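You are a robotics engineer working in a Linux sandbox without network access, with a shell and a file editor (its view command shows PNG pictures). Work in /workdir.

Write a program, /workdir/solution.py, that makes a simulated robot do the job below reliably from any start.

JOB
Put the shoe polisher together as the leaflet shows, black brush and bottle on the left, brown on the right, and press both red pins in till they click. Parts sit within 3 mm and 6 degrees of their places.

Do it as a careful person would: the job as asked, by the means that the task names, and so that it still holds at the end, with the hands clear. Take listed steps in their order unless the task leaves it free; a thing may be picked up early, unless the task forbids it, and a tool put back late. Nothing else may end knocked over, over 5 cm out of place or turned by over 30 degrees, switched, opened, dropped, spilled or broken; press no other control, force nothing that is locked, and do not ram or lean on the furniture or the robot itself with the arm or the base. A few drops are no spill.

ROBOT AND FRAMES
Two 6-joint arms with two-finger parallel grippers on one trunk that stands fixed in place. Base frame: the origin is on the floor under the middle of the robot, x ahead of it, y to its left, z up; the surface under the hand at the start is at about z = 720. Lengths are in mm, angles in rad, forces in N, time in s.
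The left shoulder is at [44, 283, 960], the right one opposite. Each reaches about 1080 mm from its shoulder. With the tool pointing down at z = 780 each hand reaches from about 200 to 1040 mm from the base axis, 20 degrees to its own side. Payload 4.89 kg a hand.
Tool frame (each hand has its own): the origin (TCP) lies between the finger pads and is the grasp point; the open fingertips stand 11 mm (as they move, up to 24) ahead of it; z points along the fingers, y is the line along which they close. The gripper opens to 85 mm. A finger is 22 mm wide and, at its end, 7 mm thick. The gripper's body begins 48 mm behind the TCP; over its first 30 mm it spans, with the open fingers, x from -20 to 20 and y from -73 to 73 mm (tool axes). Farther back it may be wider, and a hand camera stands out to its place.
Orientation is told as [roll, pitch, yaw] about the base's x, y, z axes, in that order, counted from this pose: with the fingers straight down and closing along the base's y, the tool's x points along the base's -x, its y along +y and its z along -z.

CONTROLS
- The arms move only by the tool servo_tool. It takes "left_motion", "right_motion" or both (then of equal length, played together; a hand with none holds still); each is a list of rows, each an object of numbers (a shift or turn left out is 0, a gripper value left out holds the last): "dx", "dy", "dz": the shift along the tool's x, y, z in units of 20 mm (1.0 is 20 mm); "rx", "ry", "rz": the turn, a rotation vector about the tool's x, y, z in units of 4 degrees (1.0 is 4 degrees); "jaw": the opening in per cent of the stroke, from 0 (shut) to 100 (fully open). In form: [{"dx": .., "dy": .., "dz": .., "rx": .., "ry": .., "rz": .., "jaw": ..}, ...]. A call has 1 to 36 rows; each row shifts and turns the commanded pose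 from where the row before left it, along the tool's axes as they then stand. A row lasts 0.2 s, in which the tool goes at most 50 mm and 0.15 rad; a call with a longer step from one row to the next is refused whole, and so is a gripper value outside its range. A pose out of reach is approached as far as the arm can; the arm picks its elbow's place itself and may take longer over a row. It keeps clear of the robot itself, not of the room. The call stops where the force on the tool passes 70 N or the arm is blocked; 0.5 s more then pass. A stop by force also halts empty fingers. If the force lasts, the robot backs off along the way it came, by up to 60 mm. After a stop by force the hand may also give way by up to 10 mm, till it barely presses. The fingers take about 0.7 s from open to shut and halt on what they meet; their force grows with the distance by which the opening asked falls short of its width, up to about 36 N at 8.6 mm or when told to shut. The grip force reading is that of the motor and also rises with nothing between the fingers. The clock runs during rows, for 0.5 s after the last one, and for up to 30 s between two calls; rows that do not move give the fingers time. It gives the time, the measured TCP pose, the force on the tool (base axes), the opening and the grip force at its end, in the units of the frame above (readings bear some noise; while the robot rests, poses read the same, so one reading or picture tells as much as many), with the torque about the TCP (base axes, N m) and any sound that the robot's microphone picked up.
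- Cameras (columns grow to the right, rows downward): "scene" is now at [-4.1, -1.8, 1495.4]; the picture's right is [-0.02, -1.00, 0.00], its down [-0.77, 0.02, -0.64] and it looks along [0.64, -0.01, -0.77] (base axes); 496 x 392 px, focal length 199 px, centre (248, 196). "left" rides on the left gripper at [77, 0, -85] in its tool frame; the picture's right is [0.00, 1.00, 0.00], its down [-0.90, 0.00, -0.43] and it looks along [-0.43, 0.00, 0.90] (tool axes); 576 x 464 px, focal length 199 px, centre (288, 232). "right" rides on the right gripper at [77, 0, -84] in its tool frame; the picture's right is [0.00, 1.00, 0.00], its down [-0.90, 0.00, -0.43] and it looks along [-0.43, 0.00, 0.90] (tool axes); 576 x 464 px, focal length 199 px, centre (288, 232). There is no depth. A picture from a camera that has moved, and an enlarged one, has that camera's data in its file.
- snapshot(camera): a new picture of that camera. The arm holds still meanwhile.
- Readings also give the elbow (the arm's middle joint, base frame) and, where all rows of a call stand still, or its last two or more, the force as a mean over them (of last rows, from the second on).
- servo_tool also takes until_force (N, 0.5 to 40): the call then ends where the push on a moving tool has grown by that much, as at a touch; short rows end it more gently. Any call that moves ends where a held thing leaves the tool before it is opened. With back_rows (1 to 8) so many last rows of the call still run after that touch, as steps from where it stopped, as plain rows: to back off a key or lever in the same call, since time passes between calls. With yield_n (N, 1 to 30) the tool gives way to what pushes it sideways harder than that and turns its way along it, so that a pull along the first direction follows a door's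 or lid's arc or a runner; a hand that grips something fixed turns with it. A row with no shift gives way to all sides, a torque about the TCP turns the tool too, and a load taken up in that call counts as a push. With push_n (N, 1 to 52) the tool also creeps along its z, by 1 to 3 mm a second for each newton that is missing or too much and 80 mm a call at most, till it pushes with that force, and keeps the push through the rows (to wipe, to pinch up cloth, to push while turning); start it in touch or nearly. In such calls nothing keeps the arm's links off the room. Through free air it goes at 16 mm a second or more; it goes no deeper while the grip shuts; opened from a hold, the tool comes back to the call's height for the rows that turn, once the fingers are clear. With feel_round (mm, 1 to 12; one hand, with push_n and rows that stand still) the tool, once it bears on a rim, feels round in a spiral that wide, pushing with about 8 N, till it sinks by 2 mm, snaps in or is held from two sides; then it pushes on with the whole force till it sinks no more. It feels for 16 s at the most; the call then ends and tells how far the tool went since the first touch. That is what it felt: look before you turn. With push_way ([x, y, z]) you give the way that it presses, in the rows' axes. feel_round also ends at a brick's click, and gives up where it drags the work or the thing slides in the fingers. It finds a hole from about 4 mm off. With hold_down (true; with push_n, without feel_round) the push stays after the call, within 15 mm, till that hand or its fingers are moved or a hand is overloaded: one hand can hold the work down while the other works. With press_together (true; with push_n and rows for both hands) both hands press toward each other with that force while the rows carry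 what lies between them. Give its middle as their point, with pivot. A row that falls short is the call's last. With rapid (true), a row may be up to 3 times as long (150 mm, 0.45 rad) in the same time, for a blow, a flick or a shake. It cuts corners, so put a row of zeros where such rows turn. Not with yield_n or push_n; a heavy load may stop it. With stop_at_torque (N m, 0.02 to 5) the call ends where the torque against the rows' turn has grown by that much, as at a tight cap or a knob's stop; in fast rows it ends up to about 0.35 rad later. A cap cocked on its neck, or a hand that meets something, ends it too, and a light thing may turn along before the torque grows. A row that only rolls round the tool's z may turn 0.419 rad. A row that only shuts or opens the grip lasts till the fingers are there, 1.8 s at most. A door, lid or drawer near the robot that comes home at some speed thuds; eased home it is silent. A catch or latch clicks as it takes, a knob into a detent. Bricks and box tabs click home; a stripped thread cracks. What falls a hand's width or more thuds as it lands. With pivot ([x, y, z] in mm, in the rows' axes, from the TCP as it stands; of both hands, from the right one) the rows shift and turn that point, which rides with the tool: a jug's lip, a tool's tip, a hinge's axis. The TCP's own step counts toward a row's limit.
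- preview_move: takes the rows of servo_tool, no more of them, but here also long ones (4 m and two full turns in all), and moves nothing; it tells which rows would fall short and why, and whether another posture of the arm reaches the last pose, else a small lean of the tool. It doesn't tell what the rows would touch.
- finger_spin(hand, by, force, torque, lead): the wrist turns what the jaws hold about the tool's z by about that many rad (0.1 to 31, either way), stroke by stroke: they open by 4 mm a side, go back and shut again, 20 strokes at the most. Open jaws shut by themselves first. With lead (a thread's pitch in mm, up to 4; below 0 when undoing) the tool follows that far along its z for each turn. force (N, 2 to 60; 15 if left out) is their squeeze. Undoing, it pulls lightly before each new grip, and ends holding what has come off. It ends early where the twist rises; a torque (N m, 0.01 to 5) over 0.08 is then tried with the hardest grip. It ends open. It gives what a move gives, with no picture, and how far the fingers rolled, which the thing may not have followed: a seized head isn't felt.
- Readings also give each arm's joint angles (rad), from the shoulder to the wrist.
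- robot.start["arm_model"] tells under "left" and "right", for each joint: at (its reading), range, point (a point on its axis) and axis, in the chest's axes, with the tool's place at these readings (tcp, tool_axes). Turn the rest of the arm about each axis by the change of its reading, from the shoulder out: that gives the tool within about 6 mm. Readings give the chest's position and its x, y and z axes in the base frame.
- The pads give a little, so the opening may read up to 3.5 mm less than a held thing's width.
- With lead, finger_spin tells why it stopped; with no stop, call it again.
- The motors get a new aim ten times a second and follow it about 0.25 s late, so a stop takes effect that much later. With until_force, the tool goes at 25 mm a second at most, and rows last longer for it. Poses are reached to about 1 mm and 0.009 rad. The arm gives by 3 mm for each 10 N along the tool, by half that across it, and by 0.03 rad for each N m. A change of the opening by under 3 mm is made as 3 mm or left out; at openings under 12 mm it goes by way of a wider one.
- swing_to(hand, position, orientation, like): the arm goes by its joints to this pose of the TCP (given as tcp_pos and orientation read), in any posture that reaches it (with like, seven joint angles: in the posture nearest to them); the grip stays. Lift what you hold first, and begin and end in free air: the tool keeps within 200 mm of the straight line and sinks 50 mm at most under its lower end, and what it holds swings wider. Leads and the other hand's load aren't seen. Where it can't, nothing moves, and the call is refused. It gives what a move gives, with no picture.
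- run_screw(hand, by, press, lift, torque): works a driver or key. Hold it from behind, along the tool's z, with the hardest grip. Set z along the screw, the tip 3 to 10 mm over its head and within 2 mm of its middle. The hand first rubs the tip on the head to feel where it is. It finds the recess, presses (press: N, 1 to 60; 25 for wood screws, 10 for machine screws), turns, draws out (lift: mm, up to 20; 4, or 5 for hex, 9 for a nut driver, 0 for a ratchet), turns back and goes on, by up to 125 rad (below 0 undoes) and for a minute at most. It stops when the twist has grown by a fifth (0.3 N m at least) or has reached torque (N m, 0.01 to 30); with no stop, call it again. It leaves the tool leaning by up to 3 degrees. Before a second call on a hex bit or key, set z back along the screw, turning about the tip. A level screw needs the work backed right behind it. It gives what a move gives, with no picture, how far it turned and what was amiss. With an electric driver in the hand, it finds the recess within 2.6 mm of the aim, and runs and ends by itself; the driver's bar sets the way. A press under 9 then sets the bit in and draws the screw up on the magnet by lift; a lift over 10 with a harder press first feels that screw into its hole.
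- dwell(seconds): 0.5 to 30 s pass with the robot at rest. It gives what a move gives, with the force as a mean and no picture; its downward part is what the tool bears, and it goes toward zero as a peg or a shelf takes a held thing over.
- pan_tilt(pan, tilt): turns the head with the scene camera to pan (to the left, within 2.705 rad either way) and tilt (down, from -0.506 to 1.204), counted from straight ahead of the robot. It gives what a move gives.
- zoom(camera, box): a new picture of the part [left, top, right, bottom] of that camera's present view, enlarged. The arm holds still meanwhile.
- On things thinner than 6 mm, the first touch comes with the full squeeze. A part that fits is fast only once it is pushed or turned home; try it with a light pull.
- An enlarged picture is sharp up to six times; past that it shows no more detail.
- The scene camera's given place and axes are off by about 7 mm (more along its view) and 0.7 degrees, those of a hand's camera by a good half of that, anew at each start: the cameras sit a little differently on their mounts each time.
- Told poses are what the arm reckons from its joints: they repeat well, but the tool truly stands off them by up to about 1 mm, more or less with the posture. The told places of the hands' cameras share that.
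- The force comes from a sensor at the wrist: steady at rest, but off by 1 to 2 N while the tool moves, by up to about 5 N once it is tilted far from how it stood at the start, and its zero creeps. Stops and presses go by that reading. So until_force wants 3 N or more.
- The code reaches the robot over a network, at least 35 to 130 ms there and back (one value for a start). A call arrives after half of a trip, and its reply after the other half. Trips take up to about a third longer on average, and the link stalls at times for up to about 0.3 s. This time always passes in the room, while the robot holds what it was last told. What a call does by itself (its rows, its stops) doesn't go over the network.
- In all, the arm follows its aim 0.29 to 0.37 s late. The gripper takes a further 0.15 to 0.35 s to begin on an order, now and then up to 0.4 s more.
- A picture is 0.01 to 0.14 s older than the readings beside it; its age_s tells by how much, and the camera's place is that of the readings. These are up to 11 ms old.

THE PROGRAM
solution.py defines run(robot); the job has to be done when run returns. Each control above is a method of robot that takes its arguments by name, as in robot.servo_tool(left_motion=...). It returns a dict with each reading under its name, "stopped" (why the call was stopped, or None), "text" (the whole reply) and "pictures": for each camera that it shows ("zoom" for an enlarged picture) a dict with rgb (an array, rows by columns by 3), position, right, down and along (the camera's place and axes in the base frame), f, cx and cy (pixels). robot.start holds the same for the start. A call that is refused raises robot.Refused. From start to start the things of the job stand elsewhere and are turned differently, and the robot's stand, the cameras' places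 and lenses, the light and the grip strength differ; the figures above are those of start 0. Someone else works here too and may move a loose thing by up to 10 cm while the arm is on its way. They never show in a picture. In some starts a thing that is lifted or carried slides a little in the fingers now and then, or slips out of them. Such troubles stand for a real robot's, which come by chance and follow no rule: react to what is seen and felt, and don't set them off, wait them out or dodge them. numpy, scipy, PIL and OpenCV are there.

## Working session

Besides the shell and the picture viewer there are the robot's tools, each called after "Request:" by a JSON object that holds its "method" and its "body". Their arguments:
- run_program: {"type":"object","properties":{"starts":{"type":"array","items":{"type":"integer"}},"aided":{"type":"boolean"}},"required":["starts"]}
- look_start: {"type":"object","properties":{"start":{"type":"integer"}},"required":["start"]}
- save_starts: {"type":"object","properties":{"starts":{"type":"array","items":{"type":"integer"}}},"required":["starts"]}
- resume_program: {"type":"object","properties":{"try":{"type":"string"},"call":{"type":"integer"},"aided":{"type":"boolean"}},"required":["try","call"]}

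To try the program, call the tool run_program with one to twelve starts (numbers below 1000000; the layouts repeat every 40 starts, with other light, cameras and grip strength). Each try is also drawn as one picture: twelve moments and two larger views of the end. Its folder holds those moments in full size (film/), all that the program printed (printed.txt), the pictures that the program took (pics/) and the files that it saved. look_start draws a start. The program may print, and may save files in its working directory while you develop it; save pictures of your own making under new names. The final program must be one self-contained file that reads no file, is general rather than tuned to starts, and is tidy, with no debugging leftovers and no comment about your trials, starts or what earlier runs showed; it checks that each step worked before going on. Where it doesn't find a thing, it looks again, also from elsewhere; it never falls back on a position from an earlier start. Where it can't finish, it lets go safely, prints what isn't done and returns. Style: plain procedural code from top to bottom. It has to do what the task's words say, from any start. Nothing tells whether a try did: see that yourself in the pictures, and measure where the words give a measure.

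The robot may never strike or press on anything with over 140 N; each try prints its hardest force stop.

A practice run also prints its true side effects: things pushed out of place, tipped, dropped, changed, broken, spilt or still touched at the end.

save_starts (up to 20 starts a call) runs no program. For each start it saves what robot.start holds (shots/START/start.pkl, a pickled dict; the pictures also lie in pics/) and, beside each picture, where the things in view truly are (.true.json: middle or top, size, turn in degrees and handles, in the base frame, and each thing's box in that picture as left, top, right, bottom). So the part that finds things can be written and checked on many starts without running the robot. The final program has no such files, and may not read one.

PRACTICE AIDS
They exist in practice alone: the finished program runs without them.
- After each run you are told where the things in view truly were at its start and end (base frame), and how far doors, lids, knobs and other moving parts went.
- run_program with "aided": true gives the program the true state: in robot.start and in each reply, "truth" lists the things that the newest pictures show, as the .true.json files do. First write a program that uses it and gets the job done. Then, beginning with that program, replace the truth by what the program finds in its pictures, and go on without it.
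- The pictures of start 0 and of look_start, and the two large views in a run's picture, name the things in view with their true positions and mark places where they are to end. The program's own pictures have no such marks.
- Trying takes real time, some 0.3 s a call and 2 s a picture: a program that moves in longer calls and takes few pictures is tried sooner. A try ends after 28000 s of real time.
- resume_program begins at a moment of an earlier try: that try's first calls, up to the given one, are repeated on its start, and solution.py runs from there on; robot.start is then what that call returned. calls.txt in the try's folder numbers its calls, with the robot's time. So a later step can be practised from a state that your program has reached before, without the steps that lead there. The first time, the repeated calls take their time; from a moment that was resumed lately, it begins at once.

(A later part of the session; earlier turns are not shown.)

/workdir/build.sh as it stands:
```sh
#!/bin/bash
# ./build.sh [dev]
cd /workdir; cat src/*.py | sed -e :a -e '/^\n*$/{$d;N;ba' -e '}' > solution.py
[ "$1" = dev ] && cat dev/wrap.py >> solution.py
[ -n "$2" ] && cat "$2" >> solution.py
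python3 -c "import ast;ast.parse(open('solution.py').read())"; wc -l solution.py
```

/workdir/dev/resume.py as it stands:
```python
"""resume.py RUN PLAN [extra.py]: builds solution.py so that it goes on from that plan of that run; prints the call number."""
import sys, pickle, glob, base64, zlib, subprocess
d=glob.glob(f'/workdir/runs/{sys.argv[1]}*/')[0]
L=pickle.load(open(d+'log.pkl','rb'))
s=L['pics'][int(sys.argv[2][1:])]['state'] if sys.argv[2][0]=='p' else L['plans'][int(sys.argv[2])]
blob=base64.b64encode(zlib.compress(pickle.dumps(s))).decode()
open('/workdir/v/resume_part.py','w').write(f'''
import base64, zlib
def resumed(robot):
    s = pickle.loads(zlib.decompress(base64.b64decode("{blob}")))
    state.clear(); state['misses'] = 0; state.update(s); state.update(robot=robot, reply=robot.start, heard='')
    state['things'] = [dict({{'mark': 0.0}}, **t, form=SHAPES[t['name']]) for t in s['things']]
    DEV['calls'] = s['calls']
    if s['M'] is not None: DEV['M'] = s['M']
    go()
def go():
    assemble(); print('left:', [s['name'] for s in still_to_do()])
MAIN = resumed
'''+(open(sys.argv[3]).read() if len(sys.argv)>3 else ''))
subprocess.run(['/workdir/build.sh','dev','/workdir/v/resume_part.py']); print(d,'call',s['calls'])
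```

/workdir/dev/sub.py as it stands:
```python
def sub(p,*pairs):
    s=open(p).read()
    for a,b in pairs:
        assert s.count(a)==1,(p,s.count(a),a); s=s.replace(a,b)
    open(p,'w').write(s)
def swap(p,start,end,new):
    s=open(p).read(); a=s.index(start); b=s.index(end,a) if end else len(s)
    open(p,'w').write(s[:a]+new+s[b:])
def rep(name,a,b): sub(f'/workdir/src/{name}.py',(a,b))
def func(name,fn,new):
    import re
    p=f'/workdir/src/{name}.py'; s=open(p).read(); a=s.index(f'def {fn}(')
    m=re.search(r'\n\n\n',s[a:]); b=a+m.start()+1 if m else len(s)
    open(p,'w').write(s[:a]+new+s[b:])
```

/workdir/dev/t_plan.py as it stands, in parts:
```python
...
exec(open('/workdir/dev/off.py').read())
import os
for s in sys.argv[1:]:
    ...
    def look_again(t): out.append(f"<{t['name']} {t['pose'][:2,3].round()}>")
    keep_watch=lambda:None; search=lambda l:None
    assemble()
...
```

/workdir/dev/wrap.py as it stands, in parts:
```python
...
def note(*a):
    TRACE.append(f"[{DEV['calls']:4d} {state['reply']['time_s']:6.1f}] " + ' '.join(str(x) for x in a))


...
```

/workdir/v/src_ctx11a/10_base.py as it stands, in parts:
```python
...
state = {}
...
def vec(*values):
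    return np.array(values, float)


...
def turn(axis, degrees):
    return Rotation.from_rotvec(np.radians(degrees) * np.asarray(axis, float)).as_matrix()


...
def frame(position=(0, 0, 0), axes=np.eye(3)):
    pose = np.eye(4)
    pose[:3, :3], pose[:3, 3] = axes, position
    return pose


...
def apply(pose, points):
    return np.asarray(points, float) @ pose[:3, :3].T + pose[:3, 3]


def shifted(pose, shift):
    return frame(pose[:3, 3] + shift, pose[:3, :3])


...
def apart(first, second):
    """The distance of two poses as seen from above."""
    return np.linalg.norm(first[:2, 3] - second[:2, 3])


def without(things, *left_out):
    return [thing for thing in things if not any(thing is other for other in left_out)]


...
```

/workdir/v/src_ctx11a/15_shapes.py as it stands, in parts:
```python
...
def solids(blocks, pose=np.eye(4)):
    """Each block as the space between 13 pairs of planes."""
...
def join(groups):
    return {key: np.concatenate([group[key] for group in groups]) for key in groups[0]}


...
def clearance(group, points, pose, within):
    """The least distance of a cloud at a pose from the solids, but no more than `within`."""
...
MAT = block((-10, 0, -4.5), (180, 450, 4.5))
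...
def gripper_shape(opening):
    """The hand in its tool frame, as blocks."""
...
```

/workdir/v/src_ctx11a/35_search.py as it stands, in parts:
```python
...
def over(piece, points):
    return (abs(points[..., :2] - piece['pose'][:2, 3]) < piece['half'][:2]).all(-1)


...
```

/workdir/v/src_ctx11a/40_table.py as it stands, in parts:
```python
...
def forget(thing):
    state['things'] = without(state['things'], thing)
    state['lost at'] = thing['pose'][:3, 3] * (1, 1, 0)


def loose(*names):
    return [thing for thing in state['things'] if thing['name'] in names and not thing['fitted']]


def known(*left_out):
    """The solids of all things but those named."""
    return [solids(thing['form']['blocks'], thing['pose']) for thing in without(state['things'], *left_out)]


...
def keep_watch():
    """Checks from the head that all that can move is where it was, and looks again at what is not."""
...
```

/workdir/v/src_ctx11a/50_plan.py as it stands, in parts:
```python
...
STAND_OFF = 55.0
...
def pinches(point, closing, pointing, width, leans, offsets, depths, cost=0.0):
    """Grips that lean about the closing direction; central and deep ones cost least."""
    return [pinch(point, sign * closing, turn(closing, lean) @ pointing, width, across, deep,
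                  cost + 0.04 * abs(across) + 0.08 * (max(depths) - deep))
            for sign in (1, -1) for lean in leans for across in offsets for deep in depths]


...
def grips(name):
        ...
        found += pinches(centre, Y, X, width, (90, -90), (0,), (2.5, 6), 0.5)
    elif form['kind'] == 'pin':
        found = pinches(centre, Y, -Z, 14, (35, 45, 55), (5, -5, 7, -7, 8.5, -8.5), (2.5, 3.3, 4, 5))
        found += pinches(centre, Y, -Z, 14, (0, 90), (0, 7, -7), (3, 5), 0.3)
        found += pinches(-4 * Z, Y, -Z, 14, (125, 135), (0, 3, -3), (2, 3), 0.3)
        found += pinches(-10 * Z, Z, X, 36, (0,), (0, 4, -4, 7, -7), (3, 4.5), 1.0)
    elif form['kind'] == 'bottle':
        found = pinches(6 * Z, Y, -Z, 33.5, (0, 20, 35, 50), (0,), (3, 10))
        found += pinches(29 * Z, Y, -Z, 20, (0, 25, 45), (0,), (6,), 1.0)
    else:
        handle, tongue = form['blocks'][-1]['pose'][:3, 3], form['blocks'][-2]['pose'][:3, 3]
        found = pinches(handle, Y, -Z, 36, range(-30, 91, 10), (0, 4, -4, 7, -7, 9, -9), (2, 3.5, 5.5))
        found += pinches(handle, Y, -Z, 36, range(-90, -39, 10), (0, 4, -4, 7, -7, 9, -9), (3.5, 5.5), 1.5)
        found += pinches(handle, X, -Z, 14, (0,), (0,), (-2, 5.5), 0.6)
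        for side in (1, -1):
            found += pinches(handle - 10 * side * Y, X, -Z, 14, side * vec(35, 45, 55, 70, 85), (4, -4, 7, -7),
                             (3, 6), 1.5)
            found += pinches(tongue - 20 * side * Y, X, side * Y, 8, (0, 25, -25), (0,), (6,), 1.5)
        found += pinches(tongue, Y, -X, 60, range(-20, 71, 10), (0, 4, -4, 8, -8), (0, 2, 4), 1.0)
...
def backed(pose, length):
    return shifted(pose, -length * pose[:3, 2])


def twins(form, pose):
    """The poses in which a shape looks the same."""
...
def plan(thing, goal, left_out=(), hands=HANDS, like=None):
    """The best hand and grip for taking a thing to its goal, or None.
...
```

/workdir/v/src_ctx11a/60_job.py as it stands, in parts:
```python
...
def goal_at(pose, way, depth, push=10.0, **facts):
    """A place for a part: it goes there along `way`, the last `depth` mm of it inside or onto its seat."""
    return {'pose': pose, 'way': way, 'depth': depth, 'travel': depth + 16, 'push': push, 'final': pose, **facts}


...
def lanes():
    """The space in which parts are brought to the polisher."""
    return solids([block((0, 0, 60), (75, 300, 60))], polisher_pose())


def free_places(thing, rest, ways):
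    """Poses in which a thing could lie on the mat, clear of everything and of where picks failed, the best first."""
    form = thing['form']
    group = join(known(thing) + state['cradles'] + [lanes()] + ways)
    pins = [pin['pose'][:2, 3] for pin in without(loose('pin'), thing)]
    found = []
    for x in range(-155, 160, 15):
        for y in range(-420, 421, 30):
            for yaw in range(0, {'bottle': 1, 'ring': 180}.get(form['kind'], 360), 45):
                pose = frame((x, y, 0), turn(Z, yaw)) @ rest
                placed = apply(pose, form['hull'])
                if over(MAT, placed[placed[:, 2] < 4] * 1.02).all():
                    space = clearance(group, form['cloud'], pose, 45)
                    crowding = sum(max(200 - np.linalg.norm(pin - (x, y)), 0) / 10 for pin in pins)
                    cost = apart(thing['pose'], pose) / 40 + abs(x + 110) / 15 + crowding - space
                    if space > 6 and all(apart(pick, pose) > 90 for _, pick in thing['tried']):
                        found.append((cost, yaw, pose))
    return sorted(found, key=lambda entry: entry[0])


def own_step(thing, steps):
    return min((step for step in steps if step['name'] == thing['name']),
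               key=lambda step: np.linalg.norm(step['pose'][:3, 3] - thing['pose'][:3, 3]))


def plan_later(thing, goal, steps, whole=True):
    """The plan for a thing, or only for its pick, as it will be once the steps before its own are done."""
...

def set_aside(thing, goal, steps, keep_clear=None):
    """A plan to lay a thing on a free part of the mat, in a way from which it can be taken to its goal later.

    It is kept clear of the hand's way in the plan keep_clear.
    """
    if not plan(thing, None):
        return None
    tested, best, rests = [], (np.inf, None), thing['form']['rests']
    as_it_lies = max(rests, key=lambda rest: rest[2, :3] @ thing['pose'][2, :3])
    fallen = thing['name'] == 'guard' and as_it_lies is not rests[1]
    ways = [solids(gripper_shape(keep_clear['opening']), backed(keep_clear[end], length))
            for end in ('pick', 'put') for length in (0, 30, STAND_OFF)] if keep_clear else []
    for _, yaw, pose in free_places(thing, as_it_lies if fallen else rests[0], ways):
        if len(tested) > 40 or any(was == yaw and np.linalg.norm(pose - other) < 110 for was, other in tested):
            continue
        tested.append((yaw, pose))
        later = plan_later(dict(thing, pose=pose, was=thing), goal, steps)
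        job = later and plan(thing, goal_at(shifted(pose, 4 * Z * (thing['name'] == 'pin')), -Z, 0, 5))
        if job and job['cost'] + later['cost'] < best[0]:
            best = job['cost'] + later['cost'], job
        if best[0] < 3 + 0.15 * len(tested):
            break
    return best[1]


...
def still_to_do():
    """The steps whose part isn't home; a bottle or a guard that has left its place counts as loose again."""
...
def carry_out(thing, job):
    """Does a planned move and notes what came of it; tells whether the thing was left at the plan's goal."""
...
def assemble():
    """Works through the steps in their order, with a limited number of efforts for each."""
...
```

```bash
cd /workdir && export OMP_NUM_THREADS=1 && ( (timeout 270 python3 dev/t_drop.py 040_start128 3 "brown brush" 1 25 7; timeout 290 python3 dev/t_drop.py 040_start128 8 buff 1 25 7) > v/d2.txt 2>&1 & (timeout 200 python3 dev/t_drop.py 040_start128 14 "brown bottle" 1 30 7;  timeout 360 python3 dev/t_drop.py 040_start128 10 flange 1 20 7) > v/d3.txt 2>&1; wait); cut -c1-200 v/d2.txt v/d3.txt
```

```text
0 [  -6. -165.] z [0. 0. 1.] <[  -6. -165.]> <[ -30. -159.]> OK r6.0/45/45 1s
brown brush rest 1 failed 0 of 25
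buff rest 1 failed 0 of 25
9 [-143.  -68.] z [0.9 0.4 0. ] <[-143.  -68.]> <[-139.   30.]> <[-130.  -76.]> <[-141.  -65.]> <[-126.  -69.]> <[-134.  -56.]> <[-119.  -56.]> 5s
13 [-174.  -74.] z [1.  0.1 0. ] <[-174.  -74.]> <[-139.   30.]> <[-168.  -98.]> <[-168. -113.]> <[-160. -100.]> <[-168. -113.]> <[-160. -100.]> 2s
14 [-187. -403.] z [-1. -0.  0.] <[-187. -403.]> <[-172. -403.]> <[-157. -403.]> <[-142. -403.]> <[-164. -391.]> <[-168. -405.]> [br r8.1/60/45 up[0. 0. 1.]] OK r-0.1/0/0 2s
24 [ 167. -105.] z [ 1.  -0.2  0. ] <[ 167. -105.]> <[167. -90.]> <[167. -75.]> <[167. -60.]> <[167. -45.]> <[167. -30.]> <[167. -15.]> 1s
26 [143. 146.] z [-0.7 -0.7  0. ] <[143. 146.]> <[149. 122.]> <[149. 107.]> <[149. 122.]> <[149. 107.]> <[149. 122.]> <[149. 107.]> 2s
brown bottle rest 1 failed 4 of 30
15 [  27. -149.] z [0. 0. 1.] <[  27. -149.]> <[  27. -149.]> <[  27. -149.]> <[  27. -149.]> <[  27. -149.]> <[  27. -149.]> <[  27. -149.]> 3s
```

```bash
cd /workdir && cat > v/e.py <<'EOF'
exec(open('/workdir/dev/sub.py').read())
rep('50_plan', """        found += pinches(29 * Z, Y, -Z, 20, (0, 25, 45), (0,), (6,), 1.0)
""", """        found += pinches(29 * Z, Y, -Z, 20, (0, 25, 45), (0,), (6,), 1.0)
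        found += pinches(-6 * Z, Y, -Z, 33.5, (70, 90, 115), (0,), (4, 9), 1.0)
""")
func('60_job', 'free_places', '''def free_places(thing, rest, ways):
    """Poses in which a thing could lie on the mat, clear of everything and of where picks failed, the best first."""
    form = thing['form']
    group = join(known(thing) + state['cradles'] + [lanes()] + ways)
    pins = [pin['pose'][:2, 3] for pin in without(loose('pin'), thing)]
    yaws = range(0, 1 if rest[2, 2] > 0.9 else 180 if form['kind'] == 'ring' else 360, 45)
    found = []
    for x, y, yaw in product(range(-155, 160, 15), range(-420, 421, 30), yaws):
        pose = frame((x, y, 0), turn(Z, yaw)) @ rest
        placed = apply(pose, form['hull'])
        if over(MAT, placed[placed[:, 2] < 4] * 1.02).all():
            space = clearance(group, form['cloud'], pose, 45)
            crowding = sum(max(200 - np.linalg.norm(pin - (x, y)), 0) / 10 for pin in pins)
            cost = apart(thing['pose'], pose) / 40 + abs(x + 110) / 15 + crowding - space
            if space > 6 and all(apart(pick, pose) > 90 for _, pick in thing['tried']):
                found.append((cost, yaw, pose))
    return sorted(found, key=lambda entry: entry[0])


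def rests_for(thing):
    """The ways in which a thing may be laid aside: its usual one, and for a fallen bottle or guard the present one."""
    form, ups = thing['form'], np.array(twins(thing['form'], thing['pose']))[:, 2, :3]
    usual, present = form['rests'][0], max(form['rests'], key=lambda rest: (ups @ rest[2, :3]).max())
    fallen = form['kind'] in ('bottle', 'guard') and thing['pose'][2, 2] < 0.9
    return [usual, present] if fallen and present is not usual else [usual]
''')
func('60_job', 'set_aside', '''def set_aside(thing, goal, steps, keep_clear=None):
    """A plan to lay a thing on a free part of the mat, in a way from which it can be taken to its goal later.

    It is kept clear of the hand's way in the plan keep_clear.
    """
    ways = [solids(gripper_shape(keep_clear['opening']), backed(keep_clear[end], length))
            for end in ('pick', 'put') for length in (0, 30, STAND_OFF)] if keep_clear else []
    for rest in rests_for(thing) if plan(thing, None) else ():
        tested, best = [], (np.inf, None)
        for _, yaw, pose in free_places(thing, rest, ways):
            if len(tested) > 40 or any(was == yaw and np.linalg.norm(pose - other) < 110 for was, other in tested):
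                continue
            tested.append((yaw, pose))
            later = plan_later(dict(thing, pose=pose, was=thing), goal, steps)
            job = later and plan(thing, goal_at(shifted(pose, 4 * Z * (thing['name'] == 'pin')), -Z, 0, 5))
            if job and job['cost'] + later['cost'] < best[0]:
                best = job['cost'] + later['cost'], job
            if best[0] < 3 + 0.15 * len(tested):
                break
        if best[1]:
            return best[1]
    return None
''')
EOF
python3 v/e.py && ./build.sh dev && export OMP_NUM_THREADS=1 && ( (timeout 500 python3 dev/t_drop.py 040_start128 14 "brown bottle" 1 90 7) > v/d2.txt 2>&1 & (timeout 250 python3 dev/t_drop.py 040_start128 16 guard 2 40 11;  timeout 250 python3 dev/t_drop.py 040_start128 16 guard 3 40 12) > v/d3.txt 2>&1; wait); cut -c1-200 v/d2.txt v/d3.txt
```

```text
2411 solution.py
66 [-70. 108.] z [-0.3 -1.   0. ] [gu l0.7/6/5 up[0.9 0.  0.4]] [br l6.8/60/45 up[0. 0. 1.]] OK l-0.1/0/0 5s
brown bottle rest 1 failed 0 of 90
2 [127. 143.] z [-1.  -0.1  0. ] <[127. 143.]> <[131. 129.]> <[131. 114.]> <[131.  99.]> <[131. 114.]> <[131.  99.]> <[131. 114.]> 6s
11 [ -19. -156.] z [-0. -1.  0.] <[ -19. -156.]> <[ -32. -134.]> <[ -17. -130.]> <[ -17. -130.]> <[ -17. -130.]> <[ -17. -130.]> <[ -17. -130.]> 5s
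29 [-65. 161.] z [-1. -0.  0.] <[-65. 161.]> <[-72. 137.]> OK l2.5/60/30 1s
35 [-124.   66.] z [1. 0. 0.] <[-124.   66.]> <[-124.  126.]> [gu l2.2/0/0 up[-1.  0.  0.]] OK l2.5/60/30 11s
36 [ -40. -154.] z [-0.8  0.6  0. ] <[ -40. -154.]> <[ -48. -141.]> <[ -48. -126.]> <[ -35. -133.]> <[ -35. -133.]> <[ -35. -133.]> <[ -35. -133.]> 4s
guard rest 2 failed 3 of 40
guard rest 3 failed 0 of 40
```

```bash
cd /workdir && cat > v/drop2.py <<'EOF'


RNG = np.random.default_rng(5)


def lay(thing, spots):
    for p, yaw in spots:
        pose = frame(vec(*p, 0), turn(Z, yaw)) @ thing['form']['rests'][1]
        if clearance(join(known(thing) + state['cradles']), thing['form']['cloud'], pose, 10) > 5:
            job = plan(thing, goal_at(pose, -Z, 0, 5))
            if job and job['cost'] < 9:
                thing['fitted'] = 0
                carry_out(thing, job); note('NOTE laid', p, thing['pose'][:3, 3], thing['pose'][:3, 2])
                return


def go():
    for name, spot, yaw in (('brown bottle', (-140, -70), -90), ('black bottle', (-135, 40), -95), ('brown bottle', (150, -100), -100)):
        thing = [t for t in state['things'] if t['name'] == name][0]
        keep_watch()
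        lay(thing, [((RNG.uniform(-150, -100), RNG.uniform(-100, 100)), RNG.uniform(0, 360)) for _ in range(100)])
        lay(thing, [(vec(*spot) + RNG.normal(size=2) * 8, yaw) for _ in range(10)])
        forget(thing)
        assemble(); note('NOTE left:', [s['name'] for s in still_to_do()])
EOF
python3 dev/resume.py 040_start128 16 v/drop2.py
```

```text
2447 solution.py
/workdir/runs/040_start128/ call 515
```

Request:
{"method": "resume_program", "body": {"try": "040_start128", "call": 515, "aided": true}}

```text
start 128: the program ran to its end; ended at 1851 s after 444 calls; force stops 0; side effects: none; picture: runs/048_start128/film.png
truly, at the start (base frame, mm): metal flange middle [685.0, 170.0, 747.0], turned 0.0 degrees; black brush wheel middle [795.0, 215.0, 772.0], turned 0.0 degrees; yellow spacer middle [686.0, 271.0, 742.0], turned 180.0 degrees; felt buff middle [795.0, 282.0, 771.0], turned -1.0 degrees; metal flange middle [685.0, 220.0, 747.0], turned 0.0 degrees; green splash guard middle [599.0, 257.0, 736.0], turned 117.0 degrees; black cream bottle middle [520.0, 13.0, 766.0], turned 133.0 degrees; metal flange middle [685.0, -410.0, 747.0], turned 0.0 degrees; brown brush wheel middle [795.0, -455.0, 772.0], turned 0.0 degrees; yellow spacer middle [685.0, -510.0, 742.0], turned -180.0 degrees; felt buff middle [795.0, -522.0, 771.0], turned -1.0 degrees; metal flange middle [685.0, -460.0, 747.0], turned 0.0 degrees; green splash guard middle [827.0, -371.0, 731.0], turned 85.0 degrees; brown cream bottle middle [559.0, -410.0, 766.0], turned 84.0 degrees; red locking pin middle [550.0, 172.0, 736.0], turned -135.0 degrees; red locking pin middle [599.0, -556.0, 736.0], turned 98.0 degrees
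truly, at the end (base frame, mm): black brush wheel middle [700.0, -23.0, 795.0], turned -180.0 degrees; felt buff middle [700.0, 19.0, 795.0], turned -180.0 degrees; metal flange middle [700.0, 34.0, 795.0], turned -180.0 degrees; green splash guard middle [736.0, -4.0, 803.0], turned -90.0 degrees; black cream bottle middle [700.0, -91.0, 844.0], turned 149.0 degrees; metal flange middle [700.0, -198.0, 795.0], turned -180.0 degrees; brown brush wheel middle [700.0, -217.0, 795.0], turned -180.0 degrees; yellow spacer middle [700.0, -240.0, 795.0], turned 0.0 degrees; felt buff middle [700.0, -259.0, 795.0], turned 0.0 degrees; metal flange middle [700.0, -274.0, 795.0], turned -180.0 degrees; green splash guard middle [736.0, -236.0, 803.0], turned -90.0 degrees; brown cream bottle middle [700.0, -149.0, 844.0], turned 180.0 degrees; red locking pin middle [700.0, 46.0, 799.0], turned 134.0 degrees; red locking pin middle [700.0, -287.0, 799.0], turned -44.0 degrees; nailbrush middle [615.0, -700.0, 741.0], turned -84.0 degrees
The brown bottle slipped out of the fingers.
```

```bash
cd /workdir && grep -E "NOTE|PLAN|FOUND|PRINT|thud|Error" runs/048_start128/trace.txt | grep -v -e forget -e 'search 0' | cut -c1-190
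```

```text
[ 519 1044.8] PLAN 0 0.5s ('brown bottle', array([  0. , -29. , 115.1])) ('right', 'cost 1.9 lean 50/40 to', array([-135.7,  -89.2,   16.9]), 'grip', array([-4.6,  0. , 17.5]), 49.5, 45.5, '
[ 537 1076.6] NOTE laid (-135.7099309955929, -89.21385952366872) [-126.2  -81.5   17. ] [-0.7 -0.7 -0. ]
[ 537 1076.6] PLAN 0 1.8s ('brown bottle', array([-126.2,  -81.5,   17. ])) ('right', 'cost 1.0 lean 0/0 to', array([-145.6,  -77.2,   16.9]), 'grip', array([ 6. ,  0. , 14.7]), 49.5, 45.5, 
[ 555 1107.1] NOTE laid [-145.6  -77.2] [-146.6  -78.6   15.9] [ 1. -0.  0.]
[ 569 1132.2] FOUND 0.8s missing {}
[ 577 1145.8] PLAN 2 3.3s ('brown bottle', array([-146.3,  -78.9,   16.2])) ('right', 'cost 1.0 lean 1/0 to', array([-155. ,  -90. ,   16.9]), 'grip', array([-6. ,  0. , 14.7]), 49.5, 45.5, 
[ 599 1183.8] PLAN 3 0.1s ('brown bottle', array([-154.5,  -92.5,   16.5])) ('right', 'cost 2.1 lean 40/50 to', array([  0. , -29. , 115.1]), 'grip', array([ 4.6,  0. , 17.5]), 49.5, 45.5, '
[ 632 1248.4] PLAN 4 1.9s ('guard', array([ 126.8, -251.4,    2.5])) ('right', 'cost 0.7 lean 0/5 to', array([-140. , -240. ,    7.7]), 'grip', array([64.3,  0. , 22.8]), 52, 48, '')
[ 655 1292.6] PLAN 5 0.1s ('guard', array([-140.6, -241.4,    6.8])) ('right', 'cost 1.5 lean 44/20 to', array([  38., -116.,   74.]), 'grip', array([-31.8,   0. ,  66.9]), 52, 48, '')
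[ 691 1367.9] NOTE left: []
[ 694 1367.9] PLAN 7 0.1s ('black bottle', array([  0. ,  29. , 115.1])) ('left', 'cost 2.0 lean 50/40 to', array([-139.8,   95. ,   16.9]), 'grip', array([-4.6,  0. , 17.5]), 49.5, 45.5, ''
[ 712 1401.1] NOTE laid (-139.76252177269998, 94.98579691793933) [-137.3   92.3   17.4] [-0.7 -0.7  0. ]
[ 712 1401.1] PLAN 7 1.4s ('black bottle', array([-137.3,   92.3,   17.4])) ('left', 'cost 1.0 lean 1/0 to', array([-128. ,   52.1,   16.9]), 'grip', array([-6. ,  0. , 14.7]), 49.5, 45.5, '
[ 730 1432.7] NOTE laid [-128.    52.1] [-128.1   44.7   16.3] [ 1.  -0.1  0. ]
[ 747 1462.0] FOUND 4.1s missing {}
[ 755 1479.7] PLAN 9 3.7s ('black bottle', array([-127.8,   43.8,   16.9])) ('left', 'cost 1.0 lean 1/0 to', array([-155. ,   30. ,   16.9]), 'grip', array([-6. ,  0. , 14.7]), 49.5, 45.5, '
[ 777 1521.2] PLAN 10 0.1s ('black bottle', array([-155. ,   28.9,   16.8])) ('left', 'cost 2.1 lean 41/50 to', array([  0. ,  29. , 115.1]), 'grip', array([-4.6,  0. , 17.5]), 49.5, 45.5, '
[ 810 1584.3] NOTE left: []
[ 813 1584.3] PLAN 12 0.3s ('brown bottle', array([  0. , -29. , 115.1])) ('right', 'cost 3.0 lean 50/42 to', array([-104.9,   19.5,   16.9]), 'grip', array([ 4.6,  0. , 24.5]), 41.5, 38.0, 
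[ 831 1618.8] NOTE laid (-104.92865251190038, 19.484704695465012) [-100.7   16.9   16.8] [-0.1 -1.  -0. ]
[ 831 1618.8] PLAN 12 1.1s ('brown bottle', array([-100.7,   16.9,   16.8])) ('right', 'cost 5.3 lean 30/0 to', array([164.8, -89.3,  16.9]), 'grip', array([-6. ,  0. , 19.7]), 41.5, 45.5, '
[ 849 1649.0] NOTE laid [164.8 -89.3] [164.6 -90.3  16.5] [ 1.  -0.2 -0. ]
[ 863 1672.5] FOUND 0.7s missing {}
[ 871 1687.4] PLAN 14 2.2s ('brown bottle', array([164.8, -90.4,  16.3])) ('right', 'cost 1.0 lean 0/0 to', array([-140. , -210. ,   16.9]), 'grip', array([-6. ,  0. , 14.7]), 49.5, 45.5, ''
[ 884 1712.1] PRINT The brown bottle slipped out of the fingers.
[ 899 1738.5] FOUND 0.8s missing {}
[ 907 1752.7] PLAN 16 2.4s ('brown bottle', array([ 127.4, -166.5,   17.4])) ('right', 'cost 1.1 lean 1/0 to', array([-140. , -210. ,   16.9]), 'grip', array([-6. ,  0. , 14.7]), 41.5, 45.5,
[ 929 1790.2] PLAN 17 0.0s ('brown bottle', array([-139.9, -210. ,   17. ])) ('right', 'cost 1.9 lean 40/50 to', array([  0. , -29. , 115.1]), 'grip', array([ 4.6,  0. , 17.5]), 49.5, 45.5, 
[ 959 1850.6] NOTE left: []
[ 959 1850.6] NOTE memory 297 MB cpu 54
```

```bash
cd /workdir && export OMP_NUM_THREADS=1 && ./build.sh dev && ( (timeout 280 python3 dev/t_plan.py 040_start129 040_start130 040_start131 043_start136) > v/d2.txt 2>&1 & (timeout 280 python3 dev/t_plan.py 040_start132 040_start133 043_start137 043_start33) > v/d3.txt 2>&1; wait); cut -c1-420 v/d2.txt v/d3.txt; ./build.sh; awk 'length>120' solution.py; python3 dev/lint.py; cp solution.py v/final_049.py; cp -r src v/src_ctx11b
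```

```text
2411 solution.py
Traceback (most recent call last):
  File "/workdir/dev/t_plan.py", line 24, in <module>
    assemble()
    ~~~~~~~~^^
  File "/workdir/src/60_job.py", line 623, in assemble
    stuck = 0 if job and carry_out(thing, job) else stuck + 1
                         ~~~~~~~~~^^^^^^^^^^^^
  File "/workdir/dev/t_plan.py", line 13, in carry_out
    d=f"{job['hand'][0]}{job['cost']:.1f}"+(f"/{lean_of(job['pick']):.0f}/{lean_of(job['put']):.0f}" if job['cost']>1.5 else '')+'a'*(job['grip']['entry'] is not job['grip']['pose'])+(f"({time.time()-t:.0f}s)" if time.time()-t>7 else ''); t=time.time()
                                                ^^^^^^^
NameError: name 'lean_of' is not defined
Traceback (most recent call last):
  File "/workdir/dev/t_plan.py", line 24, in <module>
    assemble()
    ~~~~~~~~^^
  File "/workdir/src/60_job.py", line 623, in assemble
    stuck = 0 if job and carry_out(thing, job) else stuck + 1
                         ~~~~~~~~~^^^^^^^^^^^^
  File "/workdir/dev/t_plan.py", line 13, in carry_out
    d=f"{job['hand'][0]}{job['cost']:.1f}"+(f"/{lean_of(job['pick']):.0f}/{lean_of(job['put']):.0f}" if job['cost']>1.5 else '')+'a'*(job['grip']['entry'] is not job['grip']['pose'])+(f"({time.time()-t:.0f}s)" if time.time()-t>7 else ''); t=time.time()
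                                                ^^^^^^^
NameError: name 'lean_of' is not defined
2227 solution.py
unused top ['run']
dups []
```

```bash
cd /workdir && cat src/20_motion.py && sed -n 1,199p src/30_fit.py
```

```text
# ---------------------------------------------------------------- arm

SHOULDER = vec(60, 420, 960)
WRIST_OFFSET, UPPER_ARM, FOREARM, WRIST_LINK, TOOL_LENGTH = 134, 425, 392, 100, 242
PAD_GIVE = 1.0


def posture(hand, pose):
    """The wrist's roll and the places of the arm's joints for a tool pose, or None if it is out of easy reach."""
    mirror, base = vec(1, SIDE[hand], 1), state['base'][hand]
    pose = base @ pose
    along, across = pose[:3, 2] * mirror, pose[:3, 0] * mirror
    wrist = pose[:3, 3] * mirror - TOOL_LENGTH * along
    offset = wrist - SHOULDER
    radius = np.hypot(offset[0], offset[1])
    if radius < 210 or wrist[0] < 190 or wrist[1] < -300:
        return None
    bearing = np.arctan2(offset[1], offset[0]) + np.arcsin(WRIST_OFFSET / radius)
    ahead, normal = vec(np.cos(bearing), np.sin(bearing), 0), vec(-np.sin(bearing), np.cos(bearing), 0)
    if abs(along @ normal) > 0.9:
        return None
    link = unit((along @ ahead) * Z - along[2] * ahead)
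    knuckle = wrist - WRIST_LINK * link + WRIST_OFFSET * normal
    out, up = (knuckle - SHOULDER) @ ahead, knuckle[2] - SHOULDER[2]
    span = np.hypot(out, up)
    roll = np.arctan2(np.linalg.det([link, across, along]), -link @ across)
    if not 230 < span < UPPER_ARM + FOREARM - 8 or out < 60 or abs(roll) > 2.97:
        return None
    lift = np.arctan2(up, out) + np.arccos((UPPER_ARM ** 2 + span ** 2 - FOREARM ** 2) / (2 * UPPER_ARM * span))
    elbow = SHOULDER + UPPER_ARM * (np.cos(lift) * ahead + np.sin(lift) * Z)
    joints = np.vstack([wrist, wrist - WRIST_LINK * link, np.linspace(knuckle, elbow, 5)]) * mirror
    return {'roll': roll, 'bearing': bearing, 'joints': apply(inv(base), joints)}


def tool(hand):
    """The measured pose of a tool."""
    reply = state['reply']
    axes = Rotation.from_euler('xyz', reply[hand + '_orientation']).as_matrix() @ DOWN
    return inv(state['base'][hand]) @ frame(reply[hand + '_tcp_pos'], axes)


def gap(hand):
    return state['reply'][hand + '_finger_gap']


def other_hand(hand):
    return HANDS[1 - HANDS.index(hand)]


def arm_solids(hand):
    arm = posture(hand, tool(hand))
    links = [solids([block(joint, (55, 55, 55), radius=55) for joint in arm['joints']])] if arm else []
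    return join([solids(gripper_shape(gap(hand)), tool(hand))] + links)


def between(hand, start, end, step=35.0):
    """Poses on the straight way from start to end; the wrist rolls the way its joint allows."""
    lean = [log(swing(-Z, pose[:3, 2])) for pose in (start, end)]
    upright = [exp(-tilt) @ pose[:3, :3] @ DOWN for tilt, pose in zip(lean, (start, end))]
    yaw = [np.arctan2(axes[1, 0], axes[0, 0]) for axes in upright]
    spin = (yaw[1] - yaw[0] + np.pi) % (2 * np.pi) - np.pi
    arms = [posture(hand, pose) for pose in (start, end)]
    if all(arms):
        wanted = SIDE[hand] * sum(sign * (arm['roll'] + arm['bearing']) for sign, arm in zip((-1, 1), arms))
        spin += 2 * np.pi * np.round((wanted - spin) / (2 * np.pi))
    shift = end[:3, 3] - start[:3, 3]
    angle = np.degrees(np.hypot(spin, np.linalg.norm(lean[1] - lean[0])))
    count = int(np.ceil(max(np.linalg.norm(shift) / step, angle / 7, 0.5)))
    return [frame(start[:3, 3] + t * shift,
                  exp(lean[0] + t * (lean[1] - lean[0])) @ exp(Z * (yaw[0] + t * spin)) @ DOWN)
            for t in np.arange(1, count + 1) / count]


def play(hand, poses, opening=None, **options):
    """Runs the tool through closely spaced poses and keeps track of its commanded pose."""
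    for first in range(0, len(poses), 36):
        rows, start = [], state['aim'][hand]
        aim = start
        for pose in poses[first:first + 36]:
            step = inv(aim) @ pose
            values = [*step[:3, 3] / 20, *np.degrees(log(step[:3, :3])) / 4]
            rows.append(dict(zip(('dx', 'dy', 'dz', 'rx', 'ry', 'rz'), (round(float(v), 5) for v in values))))
            aim = pose
        if opening is not None:
            rows[0]['jaw'] = float(np.clip(opening / 0.85, 0, 100))
        reply = state['reply'] = state['robot'].servo_tool(**{hand + '_motion': rows}, **options)
        state['heard'] += reply['text'].lower()
        if 'left the tool' in reply['text']:
            state['reply'] = state['robot'].dwell(seconds=1.0)
        now = tool(hand)
        if reply['stopped'] or 'push_n' in options:
            way = unit(aim[:3, 3] - start[:3, 3])
            on_line = shifted(start, way * (way @ (now[:3, 3] - start[:3, 3])))
            straight = 'push_n' not in options and np.allclose(on_line[:3, :3], now[:3, :3], atol=0.03)
            state['aim'][hand] = on_line if straight and np.linalg.norm(on_line - now) < 2.5 else now
            return reply['stopped']
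        if np.linalg.norm(reply[hand + '_contact_force']) < 4:
            miss, twist = now[:3, 3] - aim[:3, 3], log(now[:3, :3] @ aim[:3, :3].T)
            aim = frame(aim[:3, 3] + miss - np.clip(miss, -0.55, 0.55),
                        exp(twist - np.clip(twist, -0.005, 0.005)) @ aim[:3, :3])
        state['aim'][hand] = aim
    return None


def move(hand, *targets, step=35.0, opening=None, rest=0, **options):
    """Goes through the target poses in straight lines; returns why it stopped early, if it did."""
    poses = [state['aim'][hand]]
    for target in targets:
        poses += between(hand, poses[-1], target, step)
    return play(hand, poses[1:] + poses[-1:] * rest, opening, **options)


def set_jaw(hand, opening):
    play(hand, [state['aim'][hand]] * (3 + int(abs(opening - gap(hand)) / 22)), opening)


# ---------------------------------------------------------------- pictures

EDGE_BINS = 8
SLOPE_UNIT = 4000
MAT_SPOTS = np.array([(x, y, 0) for x in range(-170, 160, 15) for y in range(-435, 436, 15)])


def resized(image, scale):
    return cv2.resize(image, None, fx=scale, fy=scale, interpolation=cv2.INTER_AREA)


def per_cent(maps):
    return np.array([np.rint(100 * layer).astype(np.int8) for layer in maps])


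def learn_mat(camera, picture):
    """Notes from a wide view how a camera shows the mat in the present light."""
    view = optics(camera, picture)
    seen = apply(inv(viewpoint(view)), MAT_SPOTS)
    pixels = project(view, seen)
    columns, rows = pixels[in_picture(view, pixels) & (seen[:, 2] > 25)].T.astype(int)
    if len(rows) > len(MAT_SPOTS) / 4:
        shades = np.asarray(picture['rgb'], np.float32)[rows, columns]
        blueness = shades[:, 2] / (shades[:, 0] + 20)
        state['mat'][camera].append(np.median(shades[blueness >= np.median(blueness)], 0))


def mat_colour(camera, rgb):
    """The mat's colour in a picture, or its usual one where little of it shows."""
    usual = np.median(state['mat'][camera] or [MAT_COLOUR], 0)
    tint = np.log((rgb + 1) / usual)
    alike = (np.ptp(tint, axis=2) < 0.12) & (abs(tint[..., 1]) < 0.7)
    return np.median(rgb[alike], 0) if alike.mean() > 0.04 else usual


def likeness(camera, rgb):
    """For each colour, how well every pixel fits it, from -1 to 1."""
    rgb = cv2.GaussianBlur(rgb, (0, 0), 0.8)
    red, green, blue = cv2.split(rgb * (MAT_COLOUR / mat_colour(camera, rgb)).astype(np.float32) + 6)
    traits = np.log(red / green), np.log(blue / green), np.log((red + green + blue) / 360)
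    return [np.clip(np.min([np.minimum(trait - low, high - trait) / softness for trait, (low, high), softness
                            in zip(traits, ranges, (0.04, 0.04, 0.2))], 0), -1, 1) for ranges in COLOURS.values()]


def optics(camera, picture, scale=1.0):
    """The camera of a picture."""
    axes = np.array([picture['right'], picture['down'], picture['along']]).T
    return {'camera': camera, 'told': frame(picture['position'], Rotation.from_matrix(axes).as_matrix()),
            'f': scale * picture['f'], 'centre': scale * vec(picture['cx'], picture['cy']) - 0.5,
            'limit': np.rint(scale * vec(*np.shape(picture['rgb'])[1::-1])) - 1}


def develop(camera, picture, scale=1.0):
    """Turns a picture into a view: its camera, its colours, its gradients and its edge strength by direction."""
    rgb = resized(np.asarray(picture['rgb'], np.float32), scale)
    soft = cv2.GaussianBlur(np.sqrt(rgb + 4), (0, 0), 1.0)
    slope = [cv2.Sobel(soft, -1, *order, ksize=1, scale=0.5) for order in ((1, 0), (0, 1))]
    xx, xy, yy = ((slope[a] * slope[b]).sum(2) for a, b in ((0, 0), (0, 1), (1, 1)))
    across = [np.sqrt(np.maximum(c * c * xx + 2 * c * s * xy + s * s * yy, 0))
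              for c, s in ((float(np.cos(a)), float(np.sin(a))) for a in np.arange(EDGE_BINS) * np.pi / EDGE_BINS)]
    edges = [np.clip((across[k] - 2 * across[k - EDGE_BINS // 2] - 0.1) / 0.4, 0, 1) for k in range(EDGE_BINS)]
    return {**optics(camera, picture, scale), 'slope': [(SLOPE_UNIT * layer).astype(np.int16) for layer in slope],
            'edges': per_cent(edges), 'colours': per_cent(likeness(camera, rgb)), 'screens': []}


def viewpoint(view):
    return inv(state['base'][view['camera']]) @ view['told'] @ state['mount'][view['camera']]


def project(view, points):
    """Pixels of points that are given in the camera's frame."""
    return view['centre'] + view['f'] * points[..., :2] / np.maximum(points[..., 2:], 1)


def in_picture(view, pixels, margin=3):
    return ((pixels > margin) & (pixels < view['limit'] - margin)).all(-1)


def lookup(maps, layer, pixels):
    columns, rows = (np.clip(np.rint(pixels[..., k]), 0, maps.shape[2 - k] - 1).astype(int) for k in (0, 1))
    return maps[layer, rows, columns].astype(np.float32)


def blurred(maps, sigma):
    return np.array([cv2.GaussianBlur(layer.astype(np.float32), (0, 0), sigma) for layer in maps])


def showing(edges, eyes):
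    """Edges that show from an eye: outlines, and sharp creases between two faces that are seen."""
    first, second = (eyes @ edges[:, k].T > (edges[:, k] * edges[:, 0]).sum(1) for k in (2, 3))
    smooth = abs((edges[:, 2] * edges[:, 3]).sum(-1) - 0.9) < 0.095
    return (first != second) | (first & second & ~smooth)


def edge_normals(points, tangents):
    """Directions across edges in the picture, from points and tangents in the camera's frame."""
    along = tangents[..., :2] * points[..., 2:] - points[..., :2] * tangents[..., 2:]
    return unit(along[..., ::-1] * (-1, 1))


def edge_bins(normals):
    return np.rint(np.arctan2(normals[..., 1], normals[..., 0]) * EDGE_BINS / np.pi).astype(int) % EDGE_BINS


def visible_edges(form, pose, view, others):
    """The edges of a shape at a pose that nothing hides in this view."""
    camera = viewpoint(view)
    eye = camera[:3, 3]
    edges = form['edges'][showing(form['edges'], apply(inv(pose), eye))]
    points = apply(pose, edges[:, 0])
    seen = apply(inv(camera), points)
    free = in_picture(view, project(view, seen)) & (seen[:, 2] > 25)
    screens = join([solids(form['blocks'], pose)] + others + view['screens'])
    free[free] = ~hidden(screens, points[free], eye)
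    return edges[free]


# ---------------------------------------------------------------- fitting shapes to edges

def best_shift(view, pixels, normals, span):
    """The shift in the picture, up to span pixels, that lays an outline on the most edges."""
    step = max(1.0, span / 24)
    steps = np.arange(-span, span + 0.1, step)
    shifts = np.stack(np.meshgrid(steps, steps), -1).reshape(-1, 2)
    hits = lookup(blurred(view['edges'], 1.2 * step), edge_bins(normals), pixels + shifts[:, None]).mean(1)
    return shifts[np.argmax(hits * (1 - 0.15 * ((shifts / span) ** 2).sum(1)))]


def nearest_edges(view, pixels, normals, reach):
    """For each point, how far along its normal the likeliest edge lies, and whether there is one."""
    spread = np.linspace(-1, 1, 25)
    probes = (pixels[:, None] + (reach[:, None] * spread)[..., None] * normals[:, None]).astype(np.float32)
    dx, dy = (cv2.remap(layer, probes[..., 0], probes[..., 1], cv2.INTER_CUBIC) / SLOPE_UNIT for layer in view['slope'])
    nx, ny = normals[:, 0, None, None], normals[:, 1, None, None]
    across, along = np.linalg.norm(dx * nx + dy * ny, axis=2), np.linalg.norm(dy * nx - dx * ny, axis=2)
    before, here, after = across[:, :-2], across[:, 1:-1], across[:, 2:]
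    peaks = (here > before) & (here >= after) & (here > 0.13) & (here > 1.5 * along[:, 1:-1])
    pick = np.arange(len(pixels)), (peaks * np.minimum(here, 0.8) * np.exp(-1.2 * spread[1:-1] ** 2)).argmax(1)
    fraction = 0.5 * (before - after)[pick] / np.minimum((before - 2 * here + after)[pick], -1e-6)
    return reach * (spread[1:-1][pick[1]] + np.clip(fraction, -1, 1) / 12), peaks[pick]


def nudge(values):
    return frame(values[:3], exp(np.radians(values[3:6])))


def fit(form, pose, views, doubt, others=(), span=0.0, reaches=(3, 2, 1.2, 0.8), basis=np.eye(4), mount_doubt=None):
    """Moves a shape till its edges lie on those in the views.

    doubt tells how far the pose may be off, in mm and degrees about the basis (a frame of the shape).
    With span, each view is first searched that many mm around. With mount_doubt the camera's seat is
    fitted as well. Returns the pose, the share of edge points that found their edge, and the seat's change.
    """
    doubt = np.maximum(np.r_[doubt, mount_doubt or ()], 1e-3)
    values, support = np.zeros(len(doubt)), 0.0
    cameras = [inv(viewpoint(view)) for view in views]

    def moved(x):
        return pose @ basis @ nudge(x) @ inv(basis), nudge(x[6:]) if mount_doubt else np.eye(4)

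    def misses(x):
        placed, seat = moved(x)
        return np.concatenate([((project(view, apply(inv(seat) @ camera @ placed, points)) - targets) * weights).sum(1)
                               for view, camera, points, targets, weights in matches])

    for stage, reach in enumerate(reaches):
        placed, seat = moved(values)
        matches, total = [], 0
        for view, camera in zip(views, cameras):
            edges = visible_edges(form, placed, view, list(others))
            if len(edges) < 6:
                continue
            into = inv(seat) @ camera @ placed
            seen = apply(into, edges[:, 0])
            pixels, normals = project(view, seen), edge_normals(seen, edges[:, 1] @ into[:3, :3].T)
            scale = view['f'] / seen[:, 2]
            if span and stage == 0:
                pixels = pixels + best_shift(view, pixels, normals, span * np.median(scale))
            offsets, found = nearest_edges(view, pixels, normals, np.maximum(reach * scale, 2.0))
            weights = normals / np.maximum(0.3 * reach * scale, 0.5)[:, None]
            targets = pixels + offsets[:, None] * normals
            matches.append((view, camera, edges[found, 0], targets[found], weights[found]))
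            total += len(edges)
        if total == 0:
            return pose, 0.0, np.eye(4)
        for _ in range(2):
            miss = misses(values)
            slopes = np.stack([(misses(values + 1e-3 * step) - miss) / 1e-3 for step in np.eye(len(values))], 1)
            change = np.zeros(len(values))
            for repeat in range(8):
                trust = 0.25 / (1 + (miss + slopes @ change) ** 2) if repeat else np.full(len(miss), 0.1)
                change = -np.linalg.solve(slopes.T @ (slopes * trust[:, None]) + np.diag(doubt ** -2),
                                          slopes.T @ (trust * miss) + values / doubt ** 2)
            values = values + change
        support = np.sum(abs(misses(values)) < 2) / total
    placed, seat = moved(values)
    return placed, support, seat
```

```bash
cd /workdir && export OMP_NUM_THREADS=1 && sed -i 's/^import os$/import os\ndef lean_of(p): return degrees_between(p[:3,2],-Z)/' dev/t_plan.py && ( (timeout 280 python3 dev/t_plan.py 040_start129 040_start130 040_start131 043_start136) > v/d2.txt 2>&1 & (timeout 280 python3 dev/t_plan.py 040_start132 040_start133 043_start137 043_start33) > v/d3.txt 2>&1; wait); cut -c1-420 v/d2.txt v/d3.txt; cmp solution.py v/final_049.py && tail -5 solution.py
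```

```text
040_start129 x750: pi:l2.5/47/48 pi:r2.6/47/48 [guard [154. 208.] aside l0.6 to [-140.  240.]] gu:l1.6/45/20  LEFT [] 21s
Traceback (most recent call last):
  File "/workdir/dev/t_plan.py", line 25, in <module>
    assemble()
    ~~~~~~~~^^
  File "/workdir/src/60_job.py", line 625, in assemble
    measure_polisher()
    ~~~~~~~~~~~~~~~~^^
  File "/workdir/src/40_table.py", line 357, in measure_polisher
    tour(hand, OUTLOOKS[1:4], close_ups)
    ~~~~^^^^^^^^^^^^^^^^^^^^^^^^^^^^^^^^
  File "/workdir/src/40_table.py", line 163, in tour
    views.append(look(hand))
                 ~~~~^^^^^^
  File "/workdir/src/40_table.py", line 58, in look
    reply = state['robot'].zoom(camera=camera, box=[float(edge) for edge in (*(middle - half), *(middle + half))])
            ~~~~~^^^^^^^^^
KeyError: 'robot'
040_start132 x600: pi:l2.7/48/48 [brown bottle [-127. -243.] aside r-0.1 to [-155.  -60.]] pi:r2.5/45/48 gu:r1.8/19/50 [guard [231.  80.] aside l1.7/42/25 to [-140.  240.]] gu:l1.6/45/20  LEFT [] 28s
040_start133 x600: pi:l2.8/37/58 [pin [-146. -352.] aside r0.6 to [-110. -420.]] pi:r2.2/45/48 [guard [141. 193.] aside l1.1 to [-140.  240.]] gu:l1.6/45/20  LEFT [] 26s
043_start137 x651: pi:r2.5/46/48 pi:l2.6/57/38  LEFT [] 20s
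043_start33 x752: [guard [ 29. 227.] aside l3.1/53/55(9s) to [-140.  180.]] pi:l2.7/44/48 [brown bottle [-121. -186.] aside r-0.1 to [-155.  -60.]] pi:r2.5/56/38 gu:l1.7/55/10 [guard [157. -45.] aside r1.4 to [-140. -240.]] gu:r1.5/45/20  LEFT [] 37s
            lay_down(*state['carried'])
    for hand in HANDS:
        park(hand)
    for step in still_to_do():
        print(f"Not done: the {step['name']} on the {'left' if step['side'] > 0 else 'right'} is not fitted.")
```

```bash
cd /workdir && export OMP_NUM_THREADS=1 && sed -i 's/keep_watch=lambda:None; search=lambda l:None/keep_watch=lambda:None; search=lambda l:None; measure_polisher=lambda:None; second_opinion=lambda n:None/' dev/t_plan.py && (timeout 280 python3 dev/t_plan.py 040_start130 > v/d2.txt 2>&1 & timeout 280 python3 dev/t_plan.py 040_start131 043_start136 > v/d3.txt 2>&1; wait); cut -c1-620 v/d2.txt v/d3.txt; grep -E "NOTE|PLAN" runs/040_start130/trace.txt | cut -c1-150 | grep -v calib | head -40
```

```text
040_start130 x700: [brown bottle [ -37. -243.] aside r-0.1 to [-155. -150.]] <brown brush [  94. -334.]> <buff [  95. -402.]> <guard [  62. -253.]> <flange [ -15. -290.]> <spacer [ -14. -391.]> <guard [  87. -253.]> pi:l2.6/48/48 pi:r3.2/38/58(7s) gu:r2.0/54/10 [guard [140. 271.] aside l0.6 to [-140.  240.]] gu:l1.6/45/20  LEFT [] 52s
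040_start131 x750: [guard [  20. -273.] aside r2.2/10/5 to [-140. -210.]] pi:l2.6/47/48 pi:r2.5/54/38 gu:r1.8/55/10 [guard [163. 196.] aside l0.7 to [-140.  240.]] gu:l1.6/45/20  LEFT [] 28s
043_start136 x751: [guard [ 26. 278.] aside l0.7 to [-140.  150.]] MISSING LEFT ['flange', 'flange'] 13s
[  62  107.0] PLAN 0 15.2s ('flange', array([-15.2, 290.2,  18.2])) ('left', 'cost 0.5 lean 1/0 to', array([ 0., 78., 66.]), 'grip', array([ 0. ,  0. 
[  89  208.4] PLAN 1 10.9s ('flange', array([ -14.9, -340.5,   18.8])) ('right', 'cost 0.5 lean 3/0 to', array([  0., -78.,  66.]), 'grip', array([ 0.
[ 115  273.6] PLAN 2 0.2s ('black brush', array([ 94.8, 334.7,  43.9])) ('left', 'cost 0.7 lean 2/0 to', array([ 0., 97., 66.]), 'grip', array([ 0.,  
[ 144  334.0] PLAN 3 1.2s ('brown bottle', array([ -36.7, -243.1,   38.1])) ('right', 'cost -0.1 lean 0/0 to', array([-155., -150.,   37.]), 'grip', a
[ 166  370.9] NOTE no plan 4 brown brush
[ 166  370.9] NOTE look again brown brush [  94.4 -333.8   44.8] 0.65 loosen<assemble<_run_code
[ 170  383.4] NOTE look again buff [  95.2 -402.    42. ] 0.82 loosen<assemble<_run_code
[ 174  389.0] NOTE look again guard [  61.7 -253.1    7.3] 0.79 loosen<assemble<_run_code
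[ 179  401.3] NOTE look again flange [ -14.9 -290.1   18.4] 0.61 loosen<assemble<_run_code
[ 183  410.4] NOTE look again spacer [ -14.3 -390.5   12.1] 0.70 loosen<assemble<_run_code
[ 191  423.9] NOTE no plan 5 brown brush
[ 196  440.8] NOTE look again guard [  85.2 -253.     6.5] 0.76 shove<loosen<assemble
[ 200  447.4] NOTE shove True ['guard'] loosen<assemble<_run_code
[ 204  453.1] PLAN 6 0.1s ('brown brush', array([  95. , -335.6,   43.2])) ('right', 'cost 0.7 lean 0/0 to', array([  0., -97.,  66.]), 'grip', array(
[ 230  504.9] PLAN 7 3.8s ('spacer', array([ -15. , -389.8,   12.8])) ('right', 'cost 1.1 lean 0/0 to', array([   0., -120.,   66.]), 'grip', array([-
[ 256  561.5] PLAN 8 4.0s ('spacer', array([-14.7, 390.5,  12.4])) ('left', 'cost 1.1 lean 2/0 to', array([  0., 120.,  66.]), 'grip', array([-11. ,  
[ 269  589.6] NOTE forget None ['spacer'] transfer<carry_out<assemble
[ 273  593.4] NOTE search 0
[ 292  636.1] PLAN 10 3.0s ('spacer', array([-43.5, 362.5,  12.9])) ('left', 'cost 1.2 lean 0/0 to', array([  0., 120.,  66.]), 'grip', array([-11. , 
[ 319  694.7] PLAN 11 0.2s ('buff', array([  95.2, -401.6,   41.8])) ('right', 'cost 0.5 lean 1/0 to', array([   0., -139.,   66.]), 'grip', array([ 0
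[ 345  745.7] PLAN 12 0.0s ('buff', array([ 94.5, 401.9,  42.5])) ('left', 'cost 0.5 lean 0/0 to', array([  0., 139.,  66.]), 'grip', array([ 0. ,  0.
[ 371  795.4] PLAN 13 4.3s ('flange', array([ -14.9, -289.8,   18.6])) ('right', 'cost 1.1 lean 7/7 to', array([   0., -154.,   66.]), 'grip', array([
[ 397  851.2] PLAN 14 4.4s ('flange', array([-15.2, 340.5,  18. ])) ('left', 'cost 1.1 lean 6/7 to', array([  0., 154.,  66.]), 'grip', array([-11. , 
[ 423  908.8] PLAN 15 3.3s ('pin', array([-152.2,  357.8,    7.2])) ('left', 'cost 2.6 lean 48/48 to', array([  0. , 167.4,  89.8]), 'grip', array([-8
[ 460  992.6] PLAN 16 7.1s ('pin', array([-126. , -359.5,    6.9])) ('right', 'cost 3.2 lean 38/58 to', array([   0. , -167.4,   89.8]), 'grip', array
[ 497 1079.3] PLAN 17 0.0s ('black bottle', array([-50.9, 248.1,  37.9])) ('left', 'cost -0.1 lean 0/0 to', array([  0. ,  29. , 115.1]), 'grip', arra
[ 527 1139.5] PLAN 18 0.0s ('brown bottle', array([-154.7, -150.1,   37.7])) ('right', 'cost -0.1 lean 0/0 to', array([  0. , -29. , 115.1]), 'grip', 
[ 557 1198.8] PLAN 19 0.2s ('guard', array([  82.4, -253.7,    7.1])) ('right', 'cost 2.1 lean 55/10 to', array([  38., -116.,   74.]), 'grip', array(
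[ 590 1276.6] PLAN 20 1.4s ('guard', array([140.3, 270.6,   2.7])) ('left', 'cost 0.6 lean 0/5 to', array([-140. ,  240. ,    7.7]), 'grip', array([64
[ 603 1299.4] NOTE forget None ['guard'] transfer<carry_out<assemble
[ 607 1304.5] NOTE search 0
[ 625 1343.3] PLAN 22 1.5s ('guard', array([138.2, 270.1,   2.2])) ('left', 'cost 0.6 lean 1/5 to', array([-140. ,  240. ,    7.7]), 'grip', array([64
[ 647 1384.5] PLAN 23 0.1s ('guard', array([-140.4,  241.5,    7.5])) ('left', 'cost 1.6 lean 45/20 to', array([ 38., 116.,  74.]), 'grip', array([-31
[ 677 1449.7] NOTE memory 373 MB cpu 194
```

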